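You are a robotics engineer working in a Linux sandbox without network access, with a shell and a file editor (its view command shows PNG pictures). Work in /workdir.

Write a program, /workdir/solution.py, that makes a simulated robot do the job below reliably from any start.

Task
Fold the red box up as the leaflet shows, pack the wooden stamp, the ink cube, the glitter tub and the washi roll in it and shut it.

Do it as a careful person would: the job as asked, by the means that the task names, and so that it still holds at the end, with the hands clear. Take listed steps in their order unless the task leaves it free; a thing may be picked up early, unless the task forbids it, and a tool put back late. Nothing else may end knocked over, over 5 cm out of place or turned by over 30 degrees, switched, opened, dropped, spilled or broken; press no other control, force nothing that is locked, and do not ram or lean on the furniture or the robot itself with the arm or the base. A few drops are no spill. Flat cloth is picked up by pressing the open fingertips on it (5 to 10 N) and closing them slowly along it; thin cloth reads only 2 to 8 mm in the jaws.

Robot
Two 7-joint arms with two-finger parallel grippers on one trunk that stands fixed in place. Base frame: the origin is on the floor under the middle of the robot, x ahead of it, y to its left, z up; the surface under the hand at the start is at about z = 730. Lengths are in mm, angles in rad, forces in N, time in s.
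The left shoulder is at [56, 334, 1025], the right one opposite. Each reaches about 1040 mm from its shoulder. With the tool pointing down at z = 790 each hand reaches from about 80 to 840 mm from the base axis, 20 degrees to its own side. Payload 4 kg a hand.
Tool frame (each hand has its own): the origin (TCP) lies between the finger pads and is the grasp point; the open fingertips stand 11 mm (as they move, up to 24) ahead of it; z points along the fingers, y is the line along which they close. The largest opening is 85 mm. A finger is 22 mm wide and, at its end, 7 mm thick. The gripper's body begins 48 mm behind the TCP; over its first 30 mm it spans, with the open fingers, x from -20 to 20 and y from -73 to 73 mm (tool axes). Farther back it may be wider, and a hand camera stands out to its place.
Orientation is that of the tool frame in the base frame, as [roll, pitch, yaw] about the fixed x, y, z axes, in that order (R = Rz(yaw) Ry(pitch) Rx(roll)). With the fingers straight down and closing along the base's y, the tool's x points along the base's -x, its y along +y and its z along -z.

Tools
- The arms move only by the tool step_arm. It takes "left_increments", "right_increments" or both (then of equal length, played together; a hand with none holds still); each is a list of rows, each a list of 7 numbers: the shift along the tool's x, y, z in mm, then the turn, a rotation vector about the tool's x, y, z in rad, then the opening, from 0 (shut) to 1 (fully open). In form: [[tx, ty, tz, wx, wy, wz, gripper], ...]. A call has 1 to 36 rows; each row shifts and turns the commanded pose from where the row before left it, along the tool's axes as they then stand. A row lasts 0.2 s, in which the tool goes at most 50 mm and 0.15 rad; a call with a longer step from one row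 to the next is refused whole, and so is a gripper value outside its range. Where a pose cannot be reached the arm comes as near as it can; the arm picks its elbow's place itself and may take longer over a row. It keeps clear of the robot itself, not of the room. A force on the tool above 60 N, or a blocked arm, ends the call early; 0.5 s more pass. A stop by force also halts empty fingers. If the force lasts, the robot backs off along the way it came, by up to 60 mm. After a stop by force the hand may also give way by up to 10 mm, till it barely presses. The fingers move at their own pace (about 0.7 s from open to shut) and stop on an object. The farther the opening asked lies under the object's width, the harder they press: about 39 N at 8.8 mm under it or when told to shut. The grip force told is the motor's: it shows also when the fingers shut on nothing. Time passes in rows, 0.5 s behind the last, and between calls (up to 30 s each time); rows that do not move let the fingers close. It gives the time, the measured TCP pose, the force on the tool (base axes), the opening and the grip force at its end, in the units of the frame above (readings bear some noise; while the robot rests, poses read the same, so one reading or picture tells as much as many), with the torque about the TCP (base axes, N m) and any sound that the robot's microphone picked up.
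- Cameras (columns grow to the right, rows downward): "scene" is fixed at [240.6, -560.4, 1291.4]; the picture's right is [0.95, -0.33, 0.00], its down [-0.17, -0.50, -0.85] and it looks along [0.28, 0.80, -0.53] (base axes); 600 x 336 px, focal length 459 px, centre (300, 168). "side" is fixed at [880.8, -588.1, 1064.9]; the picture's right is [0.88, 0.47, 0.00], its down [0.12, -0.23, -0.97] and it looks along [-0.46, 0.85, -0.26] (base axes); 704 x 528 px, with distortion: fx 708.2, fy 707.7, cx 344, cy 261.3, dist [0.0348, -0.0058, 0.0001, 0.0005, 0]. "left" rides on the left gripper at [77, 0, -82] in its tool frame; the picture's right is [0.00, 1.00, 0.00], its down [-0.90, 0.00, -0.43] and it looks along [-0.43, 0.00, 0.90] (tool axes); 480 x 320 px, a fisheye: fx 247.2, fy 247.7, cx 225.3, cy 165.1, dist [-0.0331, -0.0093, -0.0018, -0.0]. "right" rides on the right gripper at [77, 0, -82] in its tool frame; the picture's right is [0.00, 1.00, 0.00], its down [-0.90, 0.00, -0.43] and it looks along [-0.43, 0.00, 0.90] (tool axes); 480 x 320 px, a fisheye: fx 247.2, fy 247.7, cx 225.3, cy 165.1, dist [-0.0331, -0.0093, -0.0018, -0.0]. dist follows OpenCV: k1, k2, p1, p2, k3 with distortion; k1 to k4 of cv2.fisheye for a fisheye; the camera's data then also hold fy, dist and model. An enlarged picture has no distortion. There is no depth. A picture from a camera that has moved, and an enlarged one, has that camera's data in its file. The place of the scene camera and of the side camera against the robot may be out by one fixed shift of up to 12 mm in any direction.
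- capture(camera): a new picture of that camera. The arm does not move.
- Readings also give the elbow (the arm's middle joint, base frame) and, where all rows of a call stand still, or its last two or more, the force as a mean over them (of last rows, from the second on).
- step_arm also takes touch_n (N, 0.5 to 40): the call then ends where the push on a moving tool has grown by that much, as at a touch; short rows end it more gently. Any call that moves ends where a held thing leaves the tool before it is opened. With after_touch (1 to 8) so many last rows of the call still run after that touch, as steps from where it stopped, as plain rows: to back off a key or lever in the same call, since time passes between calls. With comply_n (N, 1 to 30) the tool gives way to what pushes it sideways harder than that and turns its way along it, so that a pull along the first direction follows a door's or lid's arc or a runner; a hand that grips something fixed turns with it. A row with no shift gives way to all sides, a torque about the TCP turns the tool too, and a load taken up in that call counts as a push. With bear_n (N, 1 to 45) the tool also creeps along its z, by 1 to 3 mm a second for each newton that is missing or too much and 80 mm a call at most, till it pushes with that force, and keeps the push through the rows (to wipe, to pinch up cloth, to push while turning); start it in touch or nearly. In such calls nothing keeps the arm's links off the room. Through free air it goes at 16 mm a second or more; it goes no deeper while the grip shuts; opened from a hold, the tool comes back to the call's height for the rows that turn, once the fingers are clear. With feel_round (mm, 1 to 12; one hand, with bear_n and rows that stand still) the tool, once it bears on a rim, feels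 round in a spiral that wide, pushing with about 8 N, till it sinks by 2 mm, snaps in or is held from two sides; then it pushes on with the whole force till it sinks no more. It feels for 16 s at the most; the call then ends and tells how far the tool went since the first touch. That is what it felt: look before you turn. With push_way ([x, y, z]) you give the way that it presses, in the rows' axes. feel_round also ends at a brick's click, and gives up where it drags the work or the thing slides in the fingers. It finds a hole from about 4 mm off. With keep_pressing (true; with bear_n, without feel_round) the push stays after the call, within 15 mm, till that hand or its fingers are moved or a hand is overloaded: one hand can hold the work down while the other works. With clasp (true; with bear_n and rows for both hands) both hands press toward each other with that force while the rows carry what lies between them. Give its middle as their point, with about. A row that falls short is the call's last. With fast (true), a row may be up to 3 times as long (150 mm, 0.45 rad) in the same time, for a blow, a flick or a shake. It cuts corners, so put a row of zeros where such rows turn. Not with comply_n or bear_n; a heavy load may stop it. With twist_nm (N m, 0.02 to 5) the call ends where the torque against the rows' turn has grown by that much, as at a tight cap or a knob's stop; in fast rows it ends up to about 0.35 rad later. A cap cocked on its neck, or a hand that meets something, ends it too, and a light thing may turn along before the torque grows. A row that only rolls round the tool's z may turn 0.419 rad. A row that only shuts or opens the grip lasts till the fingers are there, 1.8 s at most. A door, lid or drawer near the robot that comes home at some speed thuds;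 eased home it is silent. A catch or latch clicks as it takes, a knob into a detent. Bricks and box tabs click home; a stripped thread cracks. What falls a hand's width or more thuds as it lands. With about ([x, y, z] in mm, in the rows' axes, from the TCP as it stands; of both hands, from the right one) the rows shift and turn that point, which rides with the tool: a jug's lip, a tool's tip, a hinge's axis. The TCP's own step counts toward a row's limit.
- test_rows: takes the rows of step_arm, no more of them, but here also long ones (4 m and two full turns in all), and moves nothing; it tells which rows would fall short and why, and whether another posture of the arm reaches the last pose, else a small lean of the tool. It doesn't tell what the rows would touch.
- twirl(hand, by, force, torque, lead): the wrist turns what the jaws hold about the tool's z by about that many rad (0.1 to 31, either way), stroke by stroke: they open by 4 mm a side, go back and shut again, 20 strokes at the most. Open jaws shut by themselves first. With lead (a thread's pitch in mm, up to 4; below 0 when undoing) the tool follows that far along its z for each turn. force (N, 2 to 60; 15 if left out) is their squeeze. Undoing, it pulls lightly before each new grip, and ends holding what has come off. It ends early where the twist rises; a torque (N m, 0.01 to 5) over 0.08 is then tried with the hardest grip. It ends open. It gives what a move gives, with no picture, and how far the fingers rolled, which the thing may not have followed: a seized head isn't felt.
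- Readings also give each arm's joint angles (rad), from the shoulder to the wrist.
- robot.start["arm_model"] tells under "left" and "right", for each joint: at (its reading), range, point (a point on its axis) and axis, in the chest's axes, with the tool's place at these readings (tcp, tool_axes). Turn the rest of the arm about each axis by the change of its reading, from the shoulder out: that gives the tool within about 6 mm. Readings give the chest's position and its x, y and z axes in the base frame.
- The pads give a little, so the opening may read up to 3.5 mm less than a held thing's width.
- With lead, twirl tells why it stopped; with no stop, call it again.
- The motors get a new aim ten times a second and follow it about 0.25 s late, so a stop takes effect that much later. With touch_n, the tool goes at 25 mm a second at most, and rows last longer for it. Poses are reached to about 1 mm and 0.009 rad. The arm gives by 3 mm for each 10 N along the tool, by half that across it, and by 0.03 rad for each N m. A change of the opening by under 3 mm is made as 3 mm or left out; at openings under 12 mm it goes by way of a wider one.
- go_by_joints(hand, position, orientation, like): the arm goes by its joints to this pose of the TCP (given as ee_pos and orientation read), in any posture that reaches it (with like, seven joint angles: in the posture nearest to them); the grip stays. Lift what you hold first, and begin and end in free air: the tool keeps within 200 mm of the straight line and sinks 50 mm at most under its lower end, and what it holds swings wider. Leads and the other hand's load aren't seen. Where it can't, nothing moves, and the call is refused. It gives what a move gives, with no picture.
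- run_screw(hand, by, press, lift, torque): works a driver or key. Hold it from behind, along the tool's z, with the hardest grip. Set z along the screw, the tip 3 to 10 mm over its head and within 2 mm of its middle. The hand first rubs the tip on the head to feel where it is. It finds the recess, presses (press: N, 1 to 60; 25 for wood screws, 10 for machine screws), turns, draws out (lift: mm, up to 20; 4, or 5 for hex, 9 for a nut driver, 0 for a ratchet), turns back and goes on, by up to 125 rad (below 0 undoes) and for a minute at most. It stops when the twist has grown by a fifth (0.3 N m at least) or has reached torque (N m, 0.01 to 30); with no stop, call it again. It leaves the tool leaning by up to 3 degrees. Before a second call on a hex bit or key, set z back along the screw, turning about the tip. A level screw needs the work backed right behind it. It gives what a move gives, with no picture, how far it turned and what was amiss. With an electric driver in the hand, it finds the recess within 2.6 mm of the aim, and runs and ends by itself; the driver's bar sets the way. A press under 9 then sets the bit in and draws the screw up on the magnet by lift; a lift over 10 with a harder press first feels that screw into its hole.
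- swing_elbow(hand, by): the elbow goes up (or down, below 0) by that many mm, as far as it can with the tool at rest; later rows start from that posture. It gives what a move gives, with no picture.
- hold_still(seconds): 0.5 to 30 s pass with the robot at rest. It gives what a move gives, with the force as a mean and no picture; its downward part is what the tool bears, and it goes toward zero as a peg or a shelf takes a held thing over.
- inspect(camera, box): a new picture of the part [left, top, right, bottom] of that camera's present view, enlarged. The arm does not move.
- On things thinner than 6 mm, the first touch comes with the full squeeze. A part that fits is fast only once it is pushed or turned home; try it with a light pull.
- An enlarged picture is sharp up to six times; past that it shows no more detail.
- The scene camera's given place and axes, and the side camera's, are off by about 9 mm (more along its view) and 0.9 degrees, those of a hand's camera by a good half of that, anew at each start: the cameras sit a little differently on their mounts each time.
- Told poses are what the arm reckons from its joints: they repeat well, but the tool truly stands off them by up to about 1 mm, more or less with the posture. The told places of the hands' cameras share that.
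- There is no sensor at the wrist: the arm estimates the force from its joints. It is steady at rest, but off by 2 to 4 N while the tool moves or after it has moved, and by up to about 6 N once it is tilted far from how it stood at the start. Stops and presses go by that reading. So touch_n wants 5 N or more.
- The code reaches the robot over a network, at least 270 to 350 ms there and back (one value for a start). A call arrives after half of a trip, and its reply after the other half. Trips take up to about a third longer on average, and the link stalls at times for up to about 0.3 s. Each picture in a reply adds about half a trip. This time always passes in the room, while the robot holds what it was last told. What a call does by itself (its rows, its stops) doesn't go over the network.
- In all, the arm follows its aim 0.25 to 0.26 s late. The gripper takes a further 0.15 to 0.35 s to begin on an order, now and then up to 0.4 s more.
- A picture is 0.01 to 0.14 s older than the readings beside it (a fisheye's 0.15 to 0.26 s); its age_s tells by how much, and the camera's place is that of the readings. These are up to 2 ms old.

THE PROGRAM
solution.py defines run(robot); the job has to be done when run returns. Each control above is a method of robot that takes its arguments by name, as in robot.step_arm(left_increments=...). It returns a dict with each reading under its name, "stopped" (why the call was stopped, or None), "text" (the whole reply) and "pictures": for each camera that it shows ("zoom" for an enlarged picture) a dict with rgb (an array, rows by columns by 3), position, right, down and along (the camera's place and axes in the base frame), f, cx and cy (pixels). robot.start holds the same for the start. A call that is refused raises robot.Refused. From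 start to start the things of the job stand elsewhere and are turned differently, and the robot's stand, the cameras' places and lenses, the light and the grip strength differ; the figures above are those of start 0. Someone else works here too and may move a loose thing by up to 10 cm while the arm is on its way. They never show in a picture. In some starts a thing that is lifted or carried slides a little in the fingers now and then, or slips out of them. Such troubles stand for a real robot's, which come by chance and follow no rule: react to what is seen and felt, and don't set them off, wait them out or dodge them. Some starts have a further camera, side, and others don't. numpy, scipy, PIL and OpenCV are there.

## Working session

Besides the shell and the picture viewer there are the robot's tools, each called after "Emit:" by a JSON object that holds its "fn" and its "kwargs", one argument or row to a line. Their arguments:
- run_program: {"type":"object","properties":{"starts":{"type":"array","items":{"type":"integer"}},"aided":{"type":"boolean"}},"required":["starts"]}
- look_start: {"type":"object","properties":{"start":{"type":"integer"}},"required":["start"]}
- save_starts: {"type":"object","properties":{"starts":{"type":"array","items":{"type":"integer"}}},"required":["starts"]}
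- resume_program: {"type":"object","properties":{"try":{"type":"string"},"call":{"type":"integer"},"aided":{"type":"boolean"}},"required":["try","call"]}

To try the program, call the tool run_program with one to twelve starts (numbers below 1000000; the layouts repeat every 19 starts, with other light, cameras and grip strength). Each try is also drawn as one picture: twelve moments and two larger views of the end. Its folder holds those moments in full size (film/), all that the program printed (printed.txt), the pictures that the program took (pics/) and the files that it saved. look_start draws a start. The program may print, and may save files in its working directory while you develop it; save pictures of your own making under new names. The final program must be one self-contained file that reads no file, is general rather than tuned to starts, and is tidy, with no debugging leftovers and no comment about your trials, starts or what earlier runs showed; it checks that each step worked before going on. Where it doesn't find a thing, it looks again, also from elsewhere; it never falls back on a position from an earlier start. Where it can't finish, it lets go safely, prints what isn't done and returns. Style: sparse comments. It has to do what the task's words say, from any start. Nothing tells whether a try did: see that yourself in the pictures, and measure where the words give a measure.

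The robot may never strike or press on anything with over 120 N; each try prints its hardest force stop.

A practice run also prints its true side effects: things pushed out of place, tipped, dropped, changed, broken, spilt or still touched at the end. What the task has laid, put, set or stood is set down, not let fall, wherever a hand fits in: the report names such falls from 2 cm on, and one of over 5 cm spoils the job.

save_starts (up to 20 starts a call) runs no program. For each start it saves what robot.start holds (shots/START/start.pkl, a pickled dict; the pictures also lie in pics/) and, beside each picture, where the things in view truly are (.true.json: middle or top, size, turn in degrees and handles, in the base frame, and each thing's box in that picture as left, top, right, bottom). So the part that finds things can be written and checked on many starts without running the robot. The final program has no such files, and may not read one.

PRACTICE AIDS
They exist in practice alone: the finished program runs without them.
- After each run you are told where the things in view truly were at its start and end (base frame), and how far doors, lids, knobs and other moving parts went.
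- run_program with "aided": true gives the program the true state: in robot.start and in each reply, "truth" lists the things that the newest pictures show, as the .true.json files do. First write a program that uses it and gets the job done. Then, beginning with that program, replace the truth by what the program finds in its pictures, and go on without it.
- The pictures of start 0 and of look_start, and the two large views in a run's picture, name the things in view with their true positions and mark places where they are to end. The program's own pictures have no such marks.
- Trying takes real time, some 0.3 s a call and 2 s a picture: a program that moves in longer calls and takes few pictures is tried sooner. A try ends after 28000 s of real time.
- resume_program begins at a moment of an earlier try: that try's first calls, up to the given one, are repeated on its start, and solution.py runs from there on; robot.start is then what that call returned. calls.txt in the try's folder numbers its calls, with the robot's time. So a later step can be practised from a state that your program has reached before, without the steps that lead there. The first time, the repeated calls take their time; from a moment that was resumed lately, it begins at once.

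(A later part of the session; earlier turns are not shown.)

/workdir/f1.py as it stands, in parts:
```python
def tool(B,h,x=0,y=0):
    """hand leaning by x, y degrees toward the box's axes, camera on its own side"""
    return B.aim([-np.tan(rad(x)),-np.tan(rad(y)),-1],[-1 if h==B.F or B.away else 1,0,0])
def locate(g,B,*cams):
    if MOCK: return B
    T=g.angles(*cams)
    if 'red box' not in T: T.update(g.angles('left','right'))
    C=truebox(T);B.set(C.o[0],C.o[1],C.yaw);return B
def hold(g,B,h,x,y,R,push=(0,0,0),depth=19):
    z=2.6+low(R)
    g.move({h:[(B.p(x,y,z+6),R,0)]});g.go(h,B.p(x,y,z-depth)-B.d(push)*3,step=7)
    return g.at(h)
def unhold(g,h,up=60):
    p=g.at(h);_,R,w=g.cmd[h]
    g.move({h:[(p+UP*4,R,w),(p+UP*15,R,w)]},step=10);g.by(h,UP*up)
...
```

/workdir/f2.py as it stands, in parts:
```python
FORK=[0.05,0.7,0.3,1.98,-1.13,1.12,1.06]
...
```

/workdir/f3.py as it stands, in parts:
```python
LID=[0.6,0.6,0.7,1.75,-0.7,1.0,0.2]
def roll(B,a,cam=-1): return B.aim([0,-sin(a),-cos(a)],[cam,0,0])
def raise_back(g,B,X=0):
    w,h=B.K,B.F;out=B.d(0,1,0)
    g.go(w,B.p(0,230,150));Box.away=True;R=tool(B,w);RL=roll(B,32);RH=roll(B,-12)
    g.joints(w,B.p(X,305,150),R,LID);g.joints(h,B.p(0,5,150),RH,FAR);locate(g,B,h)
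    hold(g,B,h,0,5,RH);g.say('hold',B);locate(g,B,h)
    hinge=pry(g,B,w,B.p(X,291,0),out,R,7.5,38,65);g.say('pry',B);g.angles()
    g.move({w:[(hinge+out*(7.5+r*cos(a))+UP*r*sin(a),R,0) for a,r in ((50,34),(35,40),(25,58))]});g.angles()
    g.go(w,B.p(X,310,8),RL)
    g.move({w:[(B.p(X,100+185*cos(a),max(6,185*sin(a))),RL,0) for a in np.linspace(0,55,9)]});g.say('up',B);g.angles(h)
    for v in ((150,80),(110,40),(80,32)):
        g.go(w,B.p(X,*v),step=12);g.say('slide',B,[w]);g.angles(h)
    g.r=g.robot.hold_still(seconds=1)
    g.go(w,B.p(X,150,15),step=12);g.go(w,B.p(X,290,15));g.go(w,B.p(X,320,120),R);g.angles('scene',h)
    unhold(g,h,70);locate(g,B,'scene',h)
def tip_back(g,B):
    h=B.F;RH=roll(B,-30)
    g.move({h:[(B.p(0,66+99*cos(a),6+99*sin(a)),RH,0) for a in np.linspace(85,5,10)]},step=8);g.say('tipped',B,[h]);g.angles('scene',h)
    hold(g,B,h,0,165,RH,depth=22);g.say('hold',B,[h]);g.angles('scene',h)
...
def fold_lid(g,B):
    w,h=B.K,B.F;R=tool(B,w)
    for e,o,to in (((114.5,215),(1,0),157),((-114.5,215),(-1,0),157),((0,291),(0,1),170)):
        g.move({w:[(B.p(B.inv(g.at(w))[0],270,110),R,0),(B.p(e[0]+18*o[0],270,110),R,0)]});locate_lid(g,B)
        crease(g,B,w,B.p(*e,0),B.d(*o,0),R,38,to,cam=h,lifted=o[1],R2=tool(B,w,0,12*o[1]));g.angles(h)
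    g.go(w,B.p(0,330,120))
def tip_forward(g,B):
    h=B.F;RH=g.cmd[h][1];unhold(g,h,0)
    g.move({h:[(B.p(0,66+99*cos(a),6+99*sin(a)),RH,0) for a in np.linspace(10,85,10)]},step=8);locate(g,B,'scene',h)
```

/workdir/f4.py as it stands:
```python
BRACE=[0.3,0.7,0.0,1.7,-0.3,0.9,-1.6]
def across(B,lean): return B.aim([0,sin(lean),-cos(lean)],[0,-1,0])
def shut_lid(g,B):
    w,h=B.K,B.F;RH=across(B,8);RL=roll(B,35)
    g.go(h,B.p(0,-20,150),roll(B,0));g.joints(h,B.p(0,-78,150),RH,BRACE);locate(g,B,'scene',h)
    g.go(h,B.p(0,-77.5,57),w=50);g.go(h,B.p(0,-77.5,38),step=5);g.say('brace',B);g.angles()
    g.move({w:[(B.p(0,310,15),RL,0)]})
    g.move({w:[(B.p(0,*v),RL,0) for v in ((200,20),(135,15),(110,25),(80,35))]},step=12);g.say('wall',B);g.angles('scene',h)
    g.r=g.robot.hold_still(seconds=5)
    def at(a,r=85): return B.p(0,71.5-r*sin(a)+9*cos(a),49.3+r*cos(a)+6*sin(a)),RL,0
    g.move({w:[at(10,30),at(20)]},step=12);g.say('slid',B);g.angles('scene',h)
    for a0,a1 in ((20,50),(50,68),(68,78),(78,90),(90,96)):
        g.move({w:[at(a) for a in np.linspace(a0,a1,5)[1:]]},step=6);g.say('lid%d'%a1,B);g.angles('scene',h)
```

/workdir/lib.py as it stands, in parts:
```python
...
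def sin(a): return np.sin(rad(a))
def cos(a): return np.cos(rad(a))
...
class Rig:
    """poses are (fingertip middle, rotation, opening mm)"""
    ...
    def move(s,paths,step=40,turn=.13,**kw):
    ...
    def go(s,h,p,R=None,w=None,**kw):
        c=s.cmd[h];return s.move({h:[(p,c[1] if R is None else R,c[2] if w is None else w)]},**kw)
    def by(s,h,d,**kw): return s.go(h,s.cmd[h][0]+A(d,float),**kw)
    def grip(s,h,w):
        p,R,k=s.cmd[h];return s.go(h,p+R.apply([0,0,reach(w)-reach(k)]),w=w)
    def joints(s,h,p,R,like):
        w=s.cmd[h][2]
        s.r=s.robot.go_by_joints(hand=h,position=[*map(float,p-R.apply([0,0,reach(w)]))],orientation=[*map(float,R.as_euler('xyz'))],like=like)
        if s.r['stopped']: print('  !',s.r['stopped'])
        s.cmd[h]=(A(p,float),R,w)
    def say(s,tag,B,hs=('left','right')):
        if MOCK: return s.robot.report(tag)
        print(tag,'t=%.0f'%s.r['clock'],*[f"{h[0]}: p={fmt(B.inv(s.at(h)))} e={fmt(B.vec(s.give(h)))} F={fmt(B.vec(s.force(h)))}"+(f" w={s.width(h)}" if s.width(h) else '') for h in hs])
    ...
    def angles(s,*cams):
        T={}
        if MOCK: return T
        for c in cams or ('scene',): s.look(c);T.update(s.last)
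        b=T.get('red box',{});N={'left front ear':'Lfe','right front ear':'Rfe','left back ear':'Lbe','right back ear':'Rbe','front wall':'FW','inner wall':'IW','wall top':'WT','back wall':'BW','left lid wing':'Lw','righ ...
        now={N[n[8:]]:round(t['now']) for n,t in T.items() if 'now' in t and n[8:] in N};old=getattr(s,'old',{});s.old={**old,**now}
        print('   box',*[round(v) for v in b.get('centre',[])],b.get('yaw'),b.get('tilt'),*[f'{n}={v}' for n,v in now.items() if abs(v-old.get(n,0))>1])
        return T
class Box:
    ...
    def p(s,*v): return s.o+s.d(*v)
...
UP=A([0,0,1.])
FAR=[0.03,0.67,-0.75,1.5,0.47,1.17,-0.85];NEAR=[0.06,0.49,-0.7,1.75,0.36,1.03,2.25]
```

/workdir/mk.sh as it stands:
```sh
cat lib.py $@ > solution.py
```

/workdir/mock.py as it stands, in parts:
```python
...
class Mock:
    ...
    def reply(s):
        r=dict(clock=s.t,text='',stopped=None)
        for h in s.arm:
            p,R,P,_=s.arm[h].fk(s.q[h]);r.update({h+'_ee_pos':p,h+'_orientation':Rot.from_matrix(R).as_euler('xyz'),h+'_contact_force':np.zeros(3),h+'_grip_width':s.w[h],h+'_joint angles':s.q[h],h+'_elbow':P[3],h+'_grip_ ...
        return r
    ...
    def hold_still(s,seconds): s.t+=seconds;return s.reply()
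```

View /workdir/v/m.png

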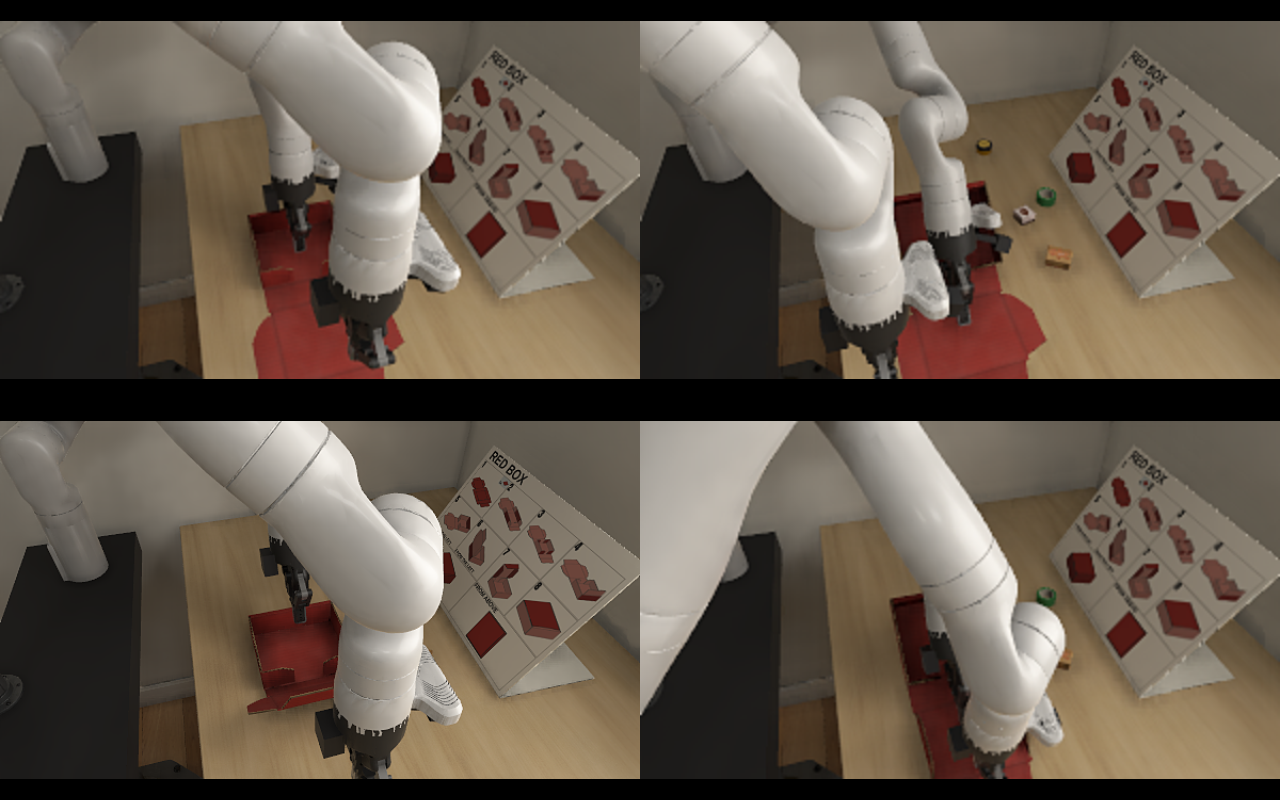

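```bash
cd /workdir && sed -n 126,140p runs/029_start2/calls.txt | tr '\n' ';'; python3 - <<'EOF'
s=open('f3.py').read()
a=s.index('def raise_back');b=s.index('def tip_back')
s=s[:a]+'''def raise_back(g,B):
    w,h=B.F,B.K;R=roll(B,-15);RH=roll(B,40)
    g.go(h,B.p(0,230,150));Box.away=True
    g.joints(h,B.p(0,140,150),roll(B,20),LID);g.joints(w,B.p(0,-95,150),R,FAR);locate(g,B,w)
    g.go(h,B.p(0,104,70),RH);hold(g,B,h,0,104,RH,depth=22);locate(g,B,w)
    def at(a,pre=6,z=12):
        y,u=pre-144.3,z-1.3;k=np.interp(a,[60,90],[7.2,3])
        return B.p(0,71.5+y*cos(a)+u*sin(a)-k,1.3-y*sin(a)+u*cos(a)-1.9),R,0
    g.move({w:[at(0,-12,70),at(0,-12)]});g.move({w:[at(0)]},step=5);g.say('pre',B);g.angles()
    for a0,a1 in ((0,20),(20,55),(55,89)):
        g.move({w:[at(a) for a in np.linspace(a0,a1,9)[1:]]},step=8);g.say('swing',B);g.angles(w)
    g.r=g.robot.hold_still(seconds=1)
    g.move({w:[at(a) for a in np.linspace(89,42,10)]+[at(42,-8),at(42,-30)]},step=10);g.say('down',B);g.angles('scene',w)
    g.go(w,B.p(0,-110,170));unhold(g,h,0)
    g.move({h:[(B.p(0,104,25),roll(B,10),0),(B.p(0,95,60),roll(B,0),0),(B.p(0,90,200),roll(B,0),0)]},step=8)
    g.move({h:[(B.p(0,300,200),roll(B,0),0),(B.p(0,330,130),roll(B,0),0)]});g.go(w,B.p(0,0,130));locate(g,B,'scene',w)
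'''+s[b:]
s=s.replace("lifted=o[1],","")
open('f3.py','w').write(s)
EOF
cat > e.py <<'EOF'
def need(g,**kw):
    if MOCK: return
    bad={k:g.old.get(k) for k,v in kw.items() if g.old.get(k,v)<v}
    if bad: raise SystemExit(str(bad))
def run(robot):
    g=Rig(robot);B=Box(469,-32,180)
    try: job(g,B)
    except SystemExit as e: print('gave up',e)
def job(g,B):
    locate(g,B);need(g,FW=85,WT=85)
    raise_back(g,B);need(g,BW=20)
    tip_back(g,B)
    fold_lid(g,B)
    tip_forward(g,B)
    shut_lid(g,B);w,h='left','right'
    g.by(h,UP*25,step=5);g.say('lift',B);g.angles('scene',w)
    g.by(h,UP*100);g.angles('scene',w);unhold(g,w);g.angles('scene',w)
EOF
cat > t.py <<'EOF'
from mock import *
for f in ('lib','f1','f2','f3','f4','e'): exec(open(f+'.py').read())
r=Mock();g=Rig(r);B=Box(473,-36,180)
g.grip('left',0);g.grip('right',0)
g.joints('right',B.p(60,82,120),tool(B,'right',0,24),NEAR);g.joints('left',B.p(-45,-175,110),tool(B,'left',0,-45),FORK);g.go('left',B.p(-45,-68,160),tool(B,'left'));g.say('j',B)
r.start.update(r.reply())
run(r)
EOF
python3 t.py | cut -c1-125|head -20; sh mk.sh f1.py f2.py f3.py f4.py e.py
```

```text
126 274.3 s step_arm;127 275.5 s step_arm;128 275.8 s capture;129 277.7 s step_arm;130 279.4 s step_arm;131 280.4 s step_arm;132 282.0 s step_arm;133 283.4 s step_arm;134 285.8 s step_arm;135 287.4 s step_arm;136 287.8 s capture;137 290.3 s step_arm;138 298.0 s go_by_joints;139 302.9 s go_by_joints;140 303.2 s capture;  [j] hand (92, 'llink3', 'rlink3') arms 220 y -507..425 xmax 620 zlow 118 lim 0.21 |q6| 0.54 q4 1.35 err 0.0 ([0.93, 0.73, 0
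  [pre] hand (109, 'llink3', 'rlink3') arms 229 y -602..428 xmax 620 zlow -1 lim 0.20 |q6| 0.49 q4 1.35 err 0.0 ([0.05, 0.88,
  [swing] hand (139, 'llink3', 'rlink3') arms 335 y -400..383 xmax 571 zlow -1 lim 0.54 |q6| 0.51 q4 1.77 err 0.0 ([0.03, 0.8
  [swing] hand (105, 'lfinger', 'rlink3') arms 267 y -400..382 xmax 571 zlow -1 lim 0.54 |q6| 0.63 q4 1.61 err 0.0 ([0.13, 0.
  [swing] hand (49, 'lfinger', 'rlink3') arms 184 y -400..353 xmax 571 zlow -1 lim 0.54 |q6| 0.80 q4 1.39 err 0.0 ([0.32, 0.8
  [down] hand (49, 'lfinger', 'rlink3') arms 184 y -400..396 xmax 571 zlow -1 lim 0.54 |q6| 0.73 q4 1.39 err 0.0 ([-0.01, 0.7
  [tipped] hand (98, 'llink3', 'rlink3') arms 196 y -424..439 xmax 571 zlow -1 lim 0.53 |q6| 0.40 q4 1.47 err 0.0 ([0.35, 1.0
  [hold] hand (123, 'llink3', 'rlink3') arms 273 y -424..264 xmax 571 zlow 7 lim 0.63 |q6| 0.35 q4 1.47 err 0.0 ([0.36, 1.13,
   at30 0.0 0,0,0
  [pry] hand (25, 'llink3', 'rcam') arms 160 y -394..256 xmax 571 zlow 7 lim 0.13 |q6| 0.33 q4 1.47 err 0.0 ([0.36, 1.13, -0.
  [over] hand (18, 'rbody', 'llink3') arms 145 y -309..256 xmax 571 zlow 7 lim 0.12 |q6| 0.35 q4 1.47 err 0.0 ([0.36, 1.13, -
   at30 -0.0 0,0,0
  [pry] hand (18, 'rbody', 'llink3') arms 133 y -364..256 xmax 705 zlow 7 lim 0.22 |q6| 0.35 q4 1.44 err 0.0 ([0.36, 1.13, -0
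  [over] hand (18, 'rbody', 'llink3') arms 137 y -309..256 xmax 710 zlow 7 lim 0.77 |q6| 0.35 q4 1.46 err 0.0 ([0.36, 1.13, -
   at30 -0.0 0,0,0
  [pry] hand (18, 'rbody', 'llink3') arms 137 y -401..256 xmax 693 zlow 7 lim 0.52 |q6| 0.35 q4 1.47 err 0.0 ([0.36, 1.13, -0
  [over] hand (11, 'rlink3', 'llink3') arms 194 y -464..256 xmax 571 zlow 7 lim 0.53 |q6| 0.35 q4 1.47 err 0.0 ([0.36, 1.13, 
  [brace] hand (11, 'rlink3', 'llink3') arms 214 y -481..363 xmax 571 zlow 7 lim 0.53 |q6| 0.35 q4 1.39 err 0.0 ([0.55, 0.72,
  [wall] hand (110, 'lblock', 'rlink3') arms 290 y -583..245 xmax 571 zlow 33 lim 0.53 |q6| 0.62 q4 1.75 err 0.0 ([0.55, 0.72
  [slid] hand (78, 'lblock', 'rfinger') arms 276 y -352..245 xmax 571 zlow 64 lim 0.53 |q6| 0.62 q4 1.75 err 0.0 ([0.55, 0.72
```

```bash
cd /workdir && sed -i 's/g.joints(w,B.p(0,-95,150),R,FAR)/g.joints(w,B.p(0,-95,150),R,MID)/; s/^LID=\(.*\)/LID=\1;MID=[0.4,0.65,0.1,1.7,-0.3,0.9,0.1]/' f3.py; python3 t.py | cut -c1-125| grep -v at30 | head -18; sh mk.sh f1.py f2.py f3.py f4.py e.py
```

```text
  [j] hand (92, 'llink3', 'rlink3') arms 220 y -507..425 xmax 620 zlow 118 lim 0.21 |q6| 0.54 q4 1.35 err 0.0 ([0.93, 0.73, 0
  [pre] hand (109, 'llink3', 'rlink3') arms 229 y -602..295 xmax 620 zlow -1 lim 0.20 |q6| 0.48 q4 1.35 err 0.0 ([0.46, 0.76,
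  [swing] hand (139, 'llink3', 'rlink3') arms 335 y -400..261 xmax 571 zlow -1 lim 0.54 |q6| 0.51 q4 1.79 err 0.0 ([0.52, 0.6
  [swing] hand (105, 'lfinger', 'rlink3') arms 267 y -400..258 xmax 571 zlow -1 lim 0.54 |q6| 0.63 q4 1.63 err 0.0 ([0.66, 0.
  [swing] hand (49, 'lfinger', 'rlink3') arms 184 y -400..236 xmax 571 zlow -1 lim 0.54 |q6| 0.81 q4 1.41 err 0.0 ([0.8, 0.69
  [down] hand (49, 'lfinger', 'rlink3') arms 184 y -400..268 xmax 571 zlow -1 lim 0.54 |q6| 0.74 q4 1.41 err 0.0 ([0.57, 0.56
  [tipped] hand (98, 'llink3', 'rlink3') arms 196 y -424..304 xmax 571 zlow -1 lim 0.53 |q6| 0.45 q4 1.49 err 0.0 ([0.65, 0.9
  [hold] hand (123, 'llink3', 'rlink3') arms 271 y -424..183 xmax 571 zlow 7 lim 0.63 |q6| 0.40 q4 1.48 err 0.0 ([0.63, 1.01,
  [pry] hand (25, 'llink3', 'rcam') arms 160 y -394..180 xmax 571 zlow 7 lim 0.13 |q6| 0.33 q4 1.48 err 0.0 ([0.63, 1.01, -0.
  [over] hand (18, 'rbody', 'llink3') arms 145 y -309..180 xmax 571 zlow 7 lim 0.12 |q6| 0.35 q4 1.48 err 0.0 ([0.63, 1.01, -
  [pry] hand (18, 'rbody', 'llink3') arms 133 y -364..180 xmax 705 zlow 7 lim 0.22 |q6| 0.40 q4 1.44 err 0.0 ([0.63, 1.01, -0
  [over] hand (18, 'rbody', 'llink3') arms 136 y -309..180 xmax 710 zlow 7 lim 0.77 |q6| 0.40 q4 1.46 err 0.0 ([0.63, 1.01, -
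  [pry] hand (18, 'rbody', 'llink3') arms 137 y -401..180 xmax 693 zlow 7 lim 0.52 |q6| 0.40 q4 1.48 err 0.0 ([0.63, 1.01, -0
  [over] hand (11, 'rlink3', 'llink3') arms 194 y -464..180 xmax 571 zlow 7 lim 0.53 |q6| 0.40 q4 1.48 err 0.0 ([0.63, 1.01, 
  [brace] hand (11, 'rlink3', 'llink3') arms 214 y -481..273 xmax 573 zlow 7 lim 0.53 |q6| 0.40 q4 1.41 err 0.0 ([0.55, 0.72,
  [wall] hand (110, 'lblock', 'rlink3') arms 290 y -583..245 xmax 571 zlow 33 lim 0.53 |q6| 0.62 q4 1.75 err 0.0 ([0.55, 0.72
  [slid] hand (78, 'lblock', 'rfinger') arms 276 y -352..245 xmax 571 zlow 64 lim 0.53 |q6| 0.62 q4 1.75 err 0.0 ([0.55, 0.72
  [lid50] hand (48, 'lblock', 'rlink3') arms 235 y -319..245 xmax 571 zlow 80 lim 0.59 |q6| 0.62 q4 1.75 err 0.0 ([0.55, 0.72
```

Emit:
{"fn": "resume_program", "kwargs": {
  "try": "029_start2",
  "call": 136,
  "aided": true
}}

```text
start 2: the program crashed; ended at 364 s after 40 calls; force stops 0; side effects: none; picture: runs/031_start2/film.png
truly, at the start (base frame, mm): red box middle [473.0, 32.0, 732.0], turned 177.0 degrees; wooden stamp middle [677.0, -115.0, 740.0], turned 57.0 degrees; red box inside top [473.0, 30.0, 733.0], turned 177.0 degrees; ink cube middle [658.0, 8.0, 739.0], turned -166.0 degrees; glitter tub middle [653.0, 254.0, 741.0], turned 74.0 degrees; washi roll middle [725.0, 47.0, 740.0], turned 58.0 degrees; red box left lid wing middle [558.0, -162.0, 731.0], turned to 0.0 degrees (shut 90.0, open 0.0); red box lid middle [463.0, -154.0, 731.0], turned to 0.1 degrees (shut 90.0, open 0.0); red box lid flap middle [459.0, -240.0, 731.0], turned to -0.0 degrees (shut 90.0, open 0.0); red box back wall middle [468.0, -64.0, 732.0], turned to -0.1 degrees (shut 90.0, open 0.0); red box left back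 ear middle [573.0, -69.0, 732.0], turned to -0.0 degrees (shut 90.0, open 0.0); red box right lid wing middle [368.0, -153.0, 731.0], turned to 0.0 degrees (shut 90.0, open 0.0); red box inner wall middle [480.0, 182.0, 732.0], turned to 0.0 degrees (shut 90.0, open 0.0); red box wall top middle [479.0, 155.0, 732.0], turned to 0.0 degrees (shut 90.0, open 0.0); red box front wall middle [477.0, 127.0, 732.0], turned to -0.0 degrees (shut 90.0, open 0.0); red box right back ear middle [363.0, -58.0, 732.0], turned to -0.0 degrees (shut 90.0, open 0.0)
truly, at the end (base frame, mm): red box middle [466.0, -322.0, 731.0], turned 179.0 degrees; wooden stamp middle [677.0, -115.0, 740.0], turned 57.0 degrees; red box inside top [466.0, -324.0, 733.0], turned 179.0 degrees; ink cube middle [658.0, 8.0, 739.0], turned -166.0 degrees; glitter tub middle [653.0, 254.0, 741.0], turned 74.0 degrees; washi roll middle [725.0, 47.0, 740.0], turned 58.0 degrees; red box front wall middle [467.0, -250.0, 756.0], turned to 89.4 degrees (shut 90.0, open 0.0); red box inner wall middle [467.0, -258.0, 756.0], turned to 90.8 degrees (shut 90.0, open 0.0); red box wall top middle [467.0, -254.0, 780.0], turned to 88.4 degrees (shut 90.0, open 0.0); red box right front ear middle [415.0, -253.0, 756.0], turned to 89.6 degrees (shut 90.0, open 0.0); red box left front ear middle [520.0, -255.0, 756.0], turned to 89.6 degrees (shut 90.0, open 0.0); red box right side middle [385.0, -321.0, 756.0], turned to 89.2 degrees (shut 90.0, open 0.0); red box left side middle [548.0, -323.0, 756.0], turned to 89.2 degrees (shut 90.0, open 0.0); red box right back ear middle [411.0, -391.0, 756.0], turned to 88.3 degrees (shut 90.0, open 0.0); red box right lid wing middle [369.0, -486.0, 803.0],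 turned to 0.1 degrees (shut 90.0, open 0.0); red box left back ear middle [520.0, -392.0, 756.0], turned to 88.4 degrees (shut 90.0, open 0.0)
truly, parts that move: red box left lid wing turns from 90 (shut) to 0 (open) degrees: 0 at the start, 0 to 0.1 on the way, 0.1 at the end; red box lid turns from 90 (shut) to 0 (open) degrees: 0.1 at the start, -0.3 to 0.8 on the way, -0.3 at the end; red box lid flap turns from 90 (shut) to 0 (open) degrees: -0 at the start, -0 to -0 on the way, 0 at the end; red box back wall turns from 90 (shut) to 0 (open) degrees: -0.1 at the start, -0.3 to 90.5 on the way, 37.6 at the end; red box left back ear turns from 90 (shut) to 0 (open) degrees: -0 at the start, -1 to 150.7 on the way, 88.4 at the end; red box right lid wing turns from 90 (shut) to 0 (open) degrees: 0 at the start, 0 to 0.1 on the way, 0.1 at the end; red box inner wall turns from 90 (shut) to 0 (open) degrees: 0 at the start, 0 to 124.5 on the way, 90.8 at the end; red box wall top turns from 90 (shut) to 0 (open) degrees: 0 at the start, 0 to 90.4 on the way, 88.4 at the end
   box 469 -32 732 180.0 0 WT=89 Rbe=89 Lfe=90 IW=90 FW=89 Rs=89 Ls=89 Lbe=89 Rfe=90
   box 469 -32 732 180.0 0
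   box 469 -31 731 180.0 0
pre t=311 l: p=-1,-81,10 e=-1,-7,0 F=2,-12,3 r: p=0,104,5 e=0,-0,20 F=6,4,45
   box 469 -31 731 180.0 0
swing t=314 l: p=-1,-67,58 e=-1,-5,1 F=2,-9,2 r: p=0,104,5 e=0,-0,20 F=6,4,45
   box 469 -36 756 180.0 20 BW=20
swing t=318 l: p=-1,-9,123 e=-1,-3,4 F=3,-8,7 r: p=0,104,5 e=0,-0,20 F=6,4,45
   box 468 -62 790 180.0 55 BW=54
swing t=323 l: p=-1,77,147 e=-1,0,10 F=2,-4,13 r: p=0,104,5 e=0,-0,20 F=6,4,45
   box 468 -104 803 179.0 91 BW=90 Rbe=91 Lbe=91
down t=331 l: p=-1,-59,125 e=-1,-1,1 F=-1,1,-1 r: p=0,104,5 e=0,-1,20 F=6,4,45
   box 469 -49 778 179.0 41 BW=41 Rbe=88 Lbe=88
   box 467 -70 777 179.0 39
tipped t=355 l: p=-5,166,41 e=-5,2,26 F=6,-10,33
   box 464 -313 731 178.0 0 FW=91
hold t=359 l: p=-1,166,4 e=-1,1,19 F=7,-9,28
   box 466 -322 731 179.0 0 FW=89 BW=38
   box 466 -322 731 179.0 0
Traceback (most recent call last):
  File "solution.py", line 282, in run
    try: job(g,B)
         ~~~^^^^^
  File "solution.py", line 288, in job
    fold_lid(g,B)
    ~~~~~~~~^^^^^
  File "solution.py", line 257, in fold_lid
    g.move({w:[(B.p(B.inv(g.at(w))[0],270,110),R,0),(B.p(e[0]+18*o[0],270,110),R,0)]});locate_lid(g,B)
                                                                                       ~~~~~~~~~~^^^^^
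  File "solution.py", line 253, in locate_lid
    T=g.angles(B.K,B.F);y=T['red box']['yaw'];C=Box(0,0,y);o=A(T['red box lid']['centre'])-C.d(0,186.3,0);B.set(o[0],o[1],y)
                                                               ~^^^^^^^^^^^^^^^
KeyError: 'red box lid'
```

```bash
cd /workdir && ls && cat lib.py
```

```text
arm.py
cam.py
e.py
f1.py
f2.py
f3.py
f4.py
lib.py
mk.sh
mock.py
mont.py
pics
post.py
pp.sh
runs
shots
show.py
solution.py
start0
t.py
t2.py
v
import numpy as np, json, cv2, re
from scipy.spatial.transform import Rotation as Rot
np.set_printoptions(precision=1,suppress=True,linewidth=200)
A=np.array;MOCK='Mock' in globals()
rad=np.radians
def sin(a): return np.sin(rad(a))
def cos(a): return np.cos(rad(a))
def fmt(v): return ','.join('%.0f'%x for x in v)
def unit(v):
    v=A(v,float);return v/np.linalg.norm(v)
def aim(z,x):
    z=unit(z);y=unit(np.cross(z,x));return Rot.from_matrix(np.c_[np.cross(y,z),y,z])
def reach(w): return 23.8-57.15+np.sqrt(57.15**2-(w/2-6.3)**2)
def wrist(p,R,w): return p-R.apply([0,0,reach(w)])
class Rig:
    """poses are (fingertip middle, rotation, opening mm)"""
    def __init__(s,robot):
        s.robot=robot;s.bare=True;s.r=robot.start;s.cmd={}
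        for h in ('left','right'):
            w=min(85,max(0,s.r[h+'_grip_width']));p,R=s.tcp(h)
            s.cmd[h]=(p+R.apply([0,0,reach(w)]),R,w)
    def tcp(s,h): return A(s.r[h+'_ee_pos']),Rot.from_euler('xyz',s.r[h+'_orientation'])
    def pose(s,h):
        p,R=s.tcp(h);w=s.cmd[h][2];return p+R.apply([0,0,reach(w)]),R,w
    def at(s,h): return s.pose(h)[0]
    def give(s,h): return s.at(h)-s.cmd[h][0]
    def force(s,h): return A(s.r[h+'_contact_force'])
    def width(s,h): return s.r[h+'_grip_width']
    def sync(s,h): s.cmd[h]=s.pose(h)
    def steps(s,start,pts,step,turn):
        out=[];p,R,w=start
        for q,Q,k in pts:
            q=A(q,float);rv=(R.inv()*Q).as_rotvec()
            n=int(max(np.linalg.norm(wrist(q,Q,k)-wrist(p,R,w))/step,np.linalg.norm(rv)/turn))+1
            out+=[(p+(q-p)*t,R*Rot.from_rotvec(rv*t),w+(k-w)*t) for t in np.arange(1,n+1)/n];p,R,w=q,Q,k
        return out
    def move(s,paths,step=40,turn=.13,**kw):
        todo={h:s.steps(s.cmd[h],v,step,turn) for h,v in paths.items()}
        while any(todo.values()):
            n=min(36,max(map(len,todo.values())));rows={};goal=dict(s.cmd)
            for h,v in todo.items():
                seq=[s.cmd[h]]+v[:n];seq+=seq[-1:]*(n+1-len(seq));s.cmd[h]=seq[-1]
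                rows[h+'_increments']=[[*map(float,a[1].inv().apply(wrist(*b)-wrist(*a))),*map(float,(a[1].inv()*b[1]).as_rotvec()),float(np.clip(b[2]/85,0,1))] for a,b in zip(seq,seq[1:])]
            s.r=s.robot.step_arm(**rows,**kw);why=s.r['stopped']
            ex=[l for l in s.r['text'].split('\n') if not l.startswith(('stops so far','clock','left_','right_','chest','left joints','right joints'))]
            if ex and any(ex): print('  !',' | '.join(ex)[:300])
            if why and 'left the tool' in why and s.bare:
                i=int(re.search(r'row (\d+)',s.r['text'])[1])-1 if 'in row' in s.r['text'] else n-1
                for h in s.cmd:
                    rest=todo.get(h,[])[i:] or [s.cmd[h]];s.cmd[h]=(*s.cmd[h][:2],rest[0][2]);s.sync(h)
                    todo[h]=s.steps(s.cmd[h],rest[:1],10,turn)+rest[1:]
            elif why or 'out of reach' in s.r['text']:
                for h in (s.cmd if why else paths): s.sync(h)
                return why or 'short'
            else: todo={h:v[n:] for h,v in todo.items()}
    def go(s,h,p,R=None,w=None,**kw):
        c=s.cmd[h];return s.move({h:[(p,c[1] if R is None else R,c[2] if w is None else w)]},**kw)
    def by(s,h,d,**kw): return s.go(h,s.cmd[h][0]+A(d,float),**kw)
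    def grip(s,h,w):
        p,R,k=s.cmd[h];return s.go(h,p+R.apply([0,0,reach(w)-reach(k)]),w=w)
    def joints(s,h,p,R,like):
        w=s.cmd[h][2]
        s.r=s.robot.go_by_joints(hand=h,position=[*map(float,p-R.apply([0,0,reach(w)]))],orientation=[*map(float,R.as_euler('xyz'))],like=like)
        if s.r['stopped']: print('  !',s.r['stopped'])
        s.cmd[h]=(A(p,float),R,w)
    def say(s,tag,B,hs=('left','right')):
        if MOCK: return s.robot.report(tag)
        print(tag,'t=%.0f'%s.r['clock'],*[f"{h[0]}: p={fmt(B.inv(s.at(h)))} e={fmt(B.vec(s.give(h)))} F={fmt(B.vec(s.force(h)))}"+(f" w={s.width(h)}" if s.width(h) else '') for h in hs])
    def q(s): print('   q',*[(np.round(s.r[h+'_joint angles'],2).tolist(),np.round(s.r[h+'_elbow']).astype(int).tolist()) for h in ('left','right')])
    def look(s,cam,box=None):
        r=s.robot.inspect(camera=cam,box=box) if box else s.robot.capture(camera=cam)
        s.last={t['name']:t for t in r.get('truth',[])}
        return r['pictures']['zoom' if box else cam]
    def angles(s,*cams):
        T={}
        if MOCK: return T
        for c in cams or ('scene',): s.look(c);T.update(s.last)
        b=T.get('red box',{});N={'left front ear':'Lfe','right front ear':'Rfe','left back ear':'Lbe','right back ear':'Rbe','front wall':'FW','inner wall':'IW','wall top':'WT','back wall':'BW','left lid wing':'Lw','right lid wing':'Rw','lid flap':'flap','lid':'lid','left side':'Ls','right side':'Rs'}
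        now={N[n[8:]]:round(t['now']) for n,t in T.items() if 'now' in t and n[8:] in N};old=getattr(s,'old',{});s.old={**old,**now}
        print('   box',*[round(v) for v in b.get('centre',[])],b.get('yaw'),b.get('tilt'),*[f'{n}={v}' for n,v in now.items() if abs(v-old.get(n,0))>1])
        return T
class Box:
    away=False
    def __init__(s,x,y,yaw,m=1):
        s.m=m;s.F,s.K=('left','right')[::m];s.set(x,y,yaw)
    def set(s,x,y,yaw): s.o=A([x,y,730.]);s.yaw=yaw;s.M=Rot.from_euler('z',yaw,degrees=True).as_matrix()@np.diag([s.m,1,1])
    def p(s,*v): return s.o+s.d(*v)
    def d(s,*v): return s.M@A(v,float).ravel()
    def vec(s,v): return s.M.T@v
    def inv(s,p): return s.vec(p-s.o)
    def aim(s,z,x): return aim(s.d(z),s.d(x))
def truebox(T):
    b=T['red box'];P=[(0,0)];W=[b['centre'][:2]]
    M={'lid flap':(0,272.4),'inner wall':(0,-150.2),'lid':(0,186.3),'wall top':(0,-123),'front wall':(0,-95.4),'back wall':(0,95.6)}
    for n,v in M.items():
        t=T.get('red box '+n)
        if t and t['centre'][2]<732.5: P.append(v);W.append(t['centre'][:2])
    if len(P)<3: return Box(*b['centre'][:2],b['yaw'])
    P=A(P)@[1,1j];W=A(W)@[1,1j]
    r=np.sum((W-W.mean())*np.conj(P-P.mean()));r/=abs(r);o=W.mean()-r*P.mean()
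    return Box(o.real,o.imag,np.degrees(np.angle(r)))
def gettrue(g):
    T=g.angles()
    if 'red box' not in T: T.update(g.angles('left','right'))
    return truebox(T)
def low(R):
    m=R.as_matrix();return 11*abs(m[2,0])+7.5*abs(m[2,1])
class Arm:
    def __init__(s,start,h):
        m=start['arm_model'][h];C=A(start['chest axes']).T;o=A(start['chest position'])
        s.at=A(m['at']);s.lim=A(m['range']);s.pt=A(m['point'])@C.T+o;s.ax=A(m['axis'])@C.T
        s.ax/=np.linalg.norm(s.ax,axis=1)[:,None]
        s.tcp=C@m['tcp']+o;s.R=Rot.from_matrix(C@A(m['tool_axes']).T).as_matrix()
    def fk(s,q):
        R=np.eye(3);t=np.zeros(3);P=[];X=[]
        Q=Rot.from_rotvec(s.ax*(q-s.at)[:,None]).as_matrix()
        for i in range(7):
            P.append(R@s.pt[i]+t);X.append(R@s.ax[i])
            t=t+R@(s.pt[i]-Q[i]@s.pt[i]);R=R@Q[i]
        p=R@s.tcp+t;P=A(P);X=A(X)
        return p,R@s.R,P,np.r_[np.cross(X,p-P).T,X.T]
    def step(s,q,p,R,W=None,n=6):
        W=np.ones(7) if W is None else W
        for _ in range(n):
            p0,R0,P,J=s.fk(q);e=np.r_[(p-p0)/300,Rot.from_matrix(R@R0.T).as_rotvec()];J[:3]/=300
            q=q+W*(J.T@np.linalg.solve(J*W@J.T+1e-6*np.eye(6),e))
        return q
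    def follow(s,q,p,R,W=None):
        p0,R0,_,_=s.fk(q);rv=Rot.from_matrix(R0.T@R).as_rotvec()
        for t in np.linspace(0,1,21)[1:]:
            q=s.step(q,p0+(p-p0)*t,R0@Rot.from_rotvec(rv*t).as_matrix(),W,3)
        return q
UP=A([0,0,1.])
FAR=[0.03,0.67,-0.75,1.5,0.47,1.17,-0.85];NEAR=[0.06,0.49,-0.7,1.75,0.36,1.03,2.25]
```

```bash
cd /workdir && cat f1.py f2.py
```

```text
def tool(B,h,x=0,y=0):
    """hand leaning by x, y degrees toward the box's axes, camera on its own side"""
    return B.aim([-np.tan(rad(x)),-np.tan(rad(y)),-1],[-1 if h==B.F or B.away else 1,0,0])
def locate(g,B,*cams):
    if MOCK: return B
    T=g.angles(*cams)
    if 'red box' not in T: T.update(g.angles('left','right'))
    C=truebox(T);B.set(C.o[0],C.o[1],C.yaw);return B
def hold(g,B,h,x,y,R,push=(0,0,0),depth=19):
    z=2.6+low(R)
    g.move({h:[(B.p(x,y,z+6),R,0)]});g.go(h,B.p(x,y,z-depth)-B.d(push)*3,step=7)
    return g.at(h)
def unhold(g,h,up=60):
    p=g.at(h);_,R,w=g.cmd[h]
    g.move({h:[(p+UP*4,R,w),(p+UP*15,R,w)]},step=10);g.by(h,UP*up)
def drag(g,B,C):
    S={B.F:(0,-50),B.K:(0,180)}
    g.move({h:[(B.p(*v,60),g.cmd[h][1],0),(B.p(*v,8),g.cmd[h][1],0)] for h,v in S.items()})
    g.move({h:[(B.p(*v,-2),g.cmd[h][1],0)] for h,v in S.items()},step=5)
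    Bs=[Box(*(B.o+(C.o-B.o)*t)[:2],B.yaw+(C.yaw-B.yaw)*t,B.m) for t in np.linspace(0,1,8)[1:]]
    g.move({h:[(b.p(*v,-2),g.cmd[h][1],0) for b in Bs] for h,v in S.items()});g.say('drag',C)
    g.move({h:[(C.p(*v,8),g.cmd[h][1],0),(C.p(*v,90),g.cmd[h][1],0)] for h,v in S.items()})
def pry(g,B,w,edge,out,R,half,length,to):
    """friction lift; returns the hinge point as felt"""
    c=out*half+UP*low(R)
    for pre in (7,8,6,9):
        g.move({w:[(edge+c+out*9+UP*60,R,0),(edge+c+out*9+UP*5,R,0)]})
        g.move({w:[(edge+c+out*9-UP,R,0),(edge+c-out*(pre+2)-UP,R,0)]},step=5)
        for _ in range(0 if MOCK else 3):
            e=g.give(w)@out;print('   pre %.1f'%e,fmt(B.vec(g.force(w))),'at %.1f z %.1f'%((g.at(w)-edge-c)@out,g.at(w)[2]-730))
            if e>pre-.7: break
            g.by(w,-out*max(2,(pre-e)*1.4),step=4)
        hinge=edge+out*((0 if MOCK else (g.at(w)-edge-c)@out)-length)
        r=length-pre-1
        def arc(a0,a1): g.move({w:[(hinge+c+out*r*cos(a)+UP*(r*sin(a)+np.interp(a,[0,15,90],[-1,1,2])),R,0) for a in np.linspace(a0,a1,int((a1-a0)/6)+1)]})
        arc(0,30);e=g.give(w)@out;print('   at30 %.1f'%e,fmt(B.vec(g.force(w))))
        if e>2 or MOCK: arc(30,to);return hinge
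        g.by(w,UP*40);locate(g,B)
    raise RuntimeError('pry')
def crease(g,B,w,edge,out,R,length,to,wait=10,cam='scene',lifted=False,R2=None):
    half,wide=(11,11) if abs(R.apply([1,0,0])@out)>.7 else (7.5,13)
    k=length/48;R2=R2 or R
    if lifted: c=edge+out*(half-length);g.go(w,c+out*(length+16)+UP*70,R2)
    else:
        c=pry(g,B,w,edge,out,R,half,length,85)+out*half;g.say('pry',B);g.angles(cam)
        g.move({w:[(c+k*(out*r*cos(a)+UP*r*sin(a)),R,0) for a,r in ((70,42),(55,43),(40,46),(30,58))]})
    def at(a): return c+(out*(wide-half+length*cos(a))+UP*max(3,length*sin(a)-10) if a<90 else out*(length-10)*cos(a)+UP*(1.3+(length-10)*sin(a))),R2,0
    g.move({w:[(c+out*(length+14)+UP*8*k,R2,0)]+[at(a) for a in np.linspace(25,to,14)]});g.say('over',B);g.angles(cam)
    g.r=g.robot.hold_still(seconds=wait)
    g.move({w:[at(a) for a in np.linspace(to,55,9)]+[(c+out*35+UP*90,R2,0)]})
def fold_side(g,B,s,to=146):
    w,h=(B.K,B.F) if s>0 else (B.F,B.K);R=tool(B,w);RH=tool(B,h,-s*12)
    g.move({w:[(B.p(s*148,0,90),R,0)],h:[(B.p(-s*38,0,90),RH,0)]})
    hold(g,B,h,-s*38,0,RH,[-s,0,0])
    crease(g,B,w,B.p(s*129.5,0,0),B.d(s,0,0),R,48,to);unhold(g,h)
def fold_ears(g,B,e,to):
    w,h=(B.K,B.F) if e>0 else (B.F,B.K)
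    R=tool(B,w,0,e*8);RH=tool(B,h,0,-e*20)
    g.move({w:[(B.p(100,e*110,90),R,0)],h:[(B.p(0,-e*28,90),RH,0)]})
    hold(g,B,h,0,-e*28,RH,depth=14);locate(g,B)
    for s in (1,-1):
        def at(a,z=14):
            n=A([cos(a),sin(a)]);k=1.3+12*abs(n[0])+12*abs(n[1])
            return B.p(s*(86-38*sin(a)+k*n[0]),e*(68+38*cos(a)+k*n[1]),z),R,0
        g.move({w:[at(-15,90),at(-15)]})
        for a0,a1 in ((-15,25),(25,70),(70,to)): g.move({w:[at(a) for a in np.linspace(a0,a1,7)[1:]]});g.say('ear%d'%a1,B,[w]);g.angles()
        g.r=g.robot.hold_still(seconds=10)
        g.move({w:[at(a) for a in np.linspace(to,45,8)]+[at(45,90)]});locate(g,B)
    unhold(g,h)
FORK=[0.05,0.7,0.3,1.98,-1.13,1.12,1.06]
def fold_front(g,B,X=-45):
    w,h=B.F,B.K;out=B.d(0,-1,0);R=tool(B,w);RH=tool(B,h,0,24)
    g.move({w:[(B.p(0,-186,90),R,0)],h:[(B.p(0,42,90),RH,0)]})
    hold(g,B,h,0,42,RH,[0,1,0])
    hinge=pry(g,B,w,B.p(0,-172,0),out,R,7.5,49,135);g.say('pry',B);g.angles()
    g.r=g.robot.hold_still(seconds=1)
    c=hinge+out*7.5
    g.move({w:[(c+out*r*cos(a)+UP*r*sin(a),R,0) for a,r in ((120,42),(100,44),(80,48),(60,58),(50,85))]});g.angles()
    locate(g,B)
    def fork(y,z,l,k): return B.p(X,y+cos(l)*k/2,z+sin(l)*k/2),tool(B,w,0,-l),k
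    g.go(w,B.p(X,-170,120),w=32)
    g.joints(w,*fork(-175,110,45,32)[:2],FORK)
    g.move({w:[fork(-178,50,45,32),fork(-178,7,45,32)]})
    g.move({w:[fork(-125,6,45,32)]},step=10);g.say('in',B);g.angles('right')
    def arc(a): return fork(-71.5-44*cos(a)-1.3*sin(a),max(6,1.3+44*sin(a)-1.3*cos(a)),np.interp(a,[0,50,90],[45,40,15]),32)
    g.move({w:[arc(a) for a in np.linspace(5,90,12)]+[fork(-72.3,28,0,32),fork(-72.3,20,0,18)]},step=6);g.say('up',B);g.angles()
    g.go(w,B.p(X,-67,20),R,0,step=4);g.r=g.robot.hold_still(seconds=1);g.say('pinch',B);g.angles()
    unhold(g,h);B=Box(*(B.o+B.d(0,B.inv(g.at(w))[1]+68.3,0))[:2],B.yaw,B.m)
    RP=RH
    g.move({h:[(B.p(40,20,80),RP,0),(B.p(60,-68,80),RP,0),(B.p(60,-68,62),RP,0)]});g.say('above',B)
    g.grip(w,14);g.go(w,B.p(X,-68,9),step=5);g.grip(w,9.5)
    g.go(h,B.p(60,-66,36),step=4);g.say('press',B);g.angles()
    g.grip(w,8);g.say('shut',B);unhold(g,h,30);g.by(h,B.d(0,150,40))
    g.grip(w,35);g.by(w,UP*140);g.grip(w,0)
```

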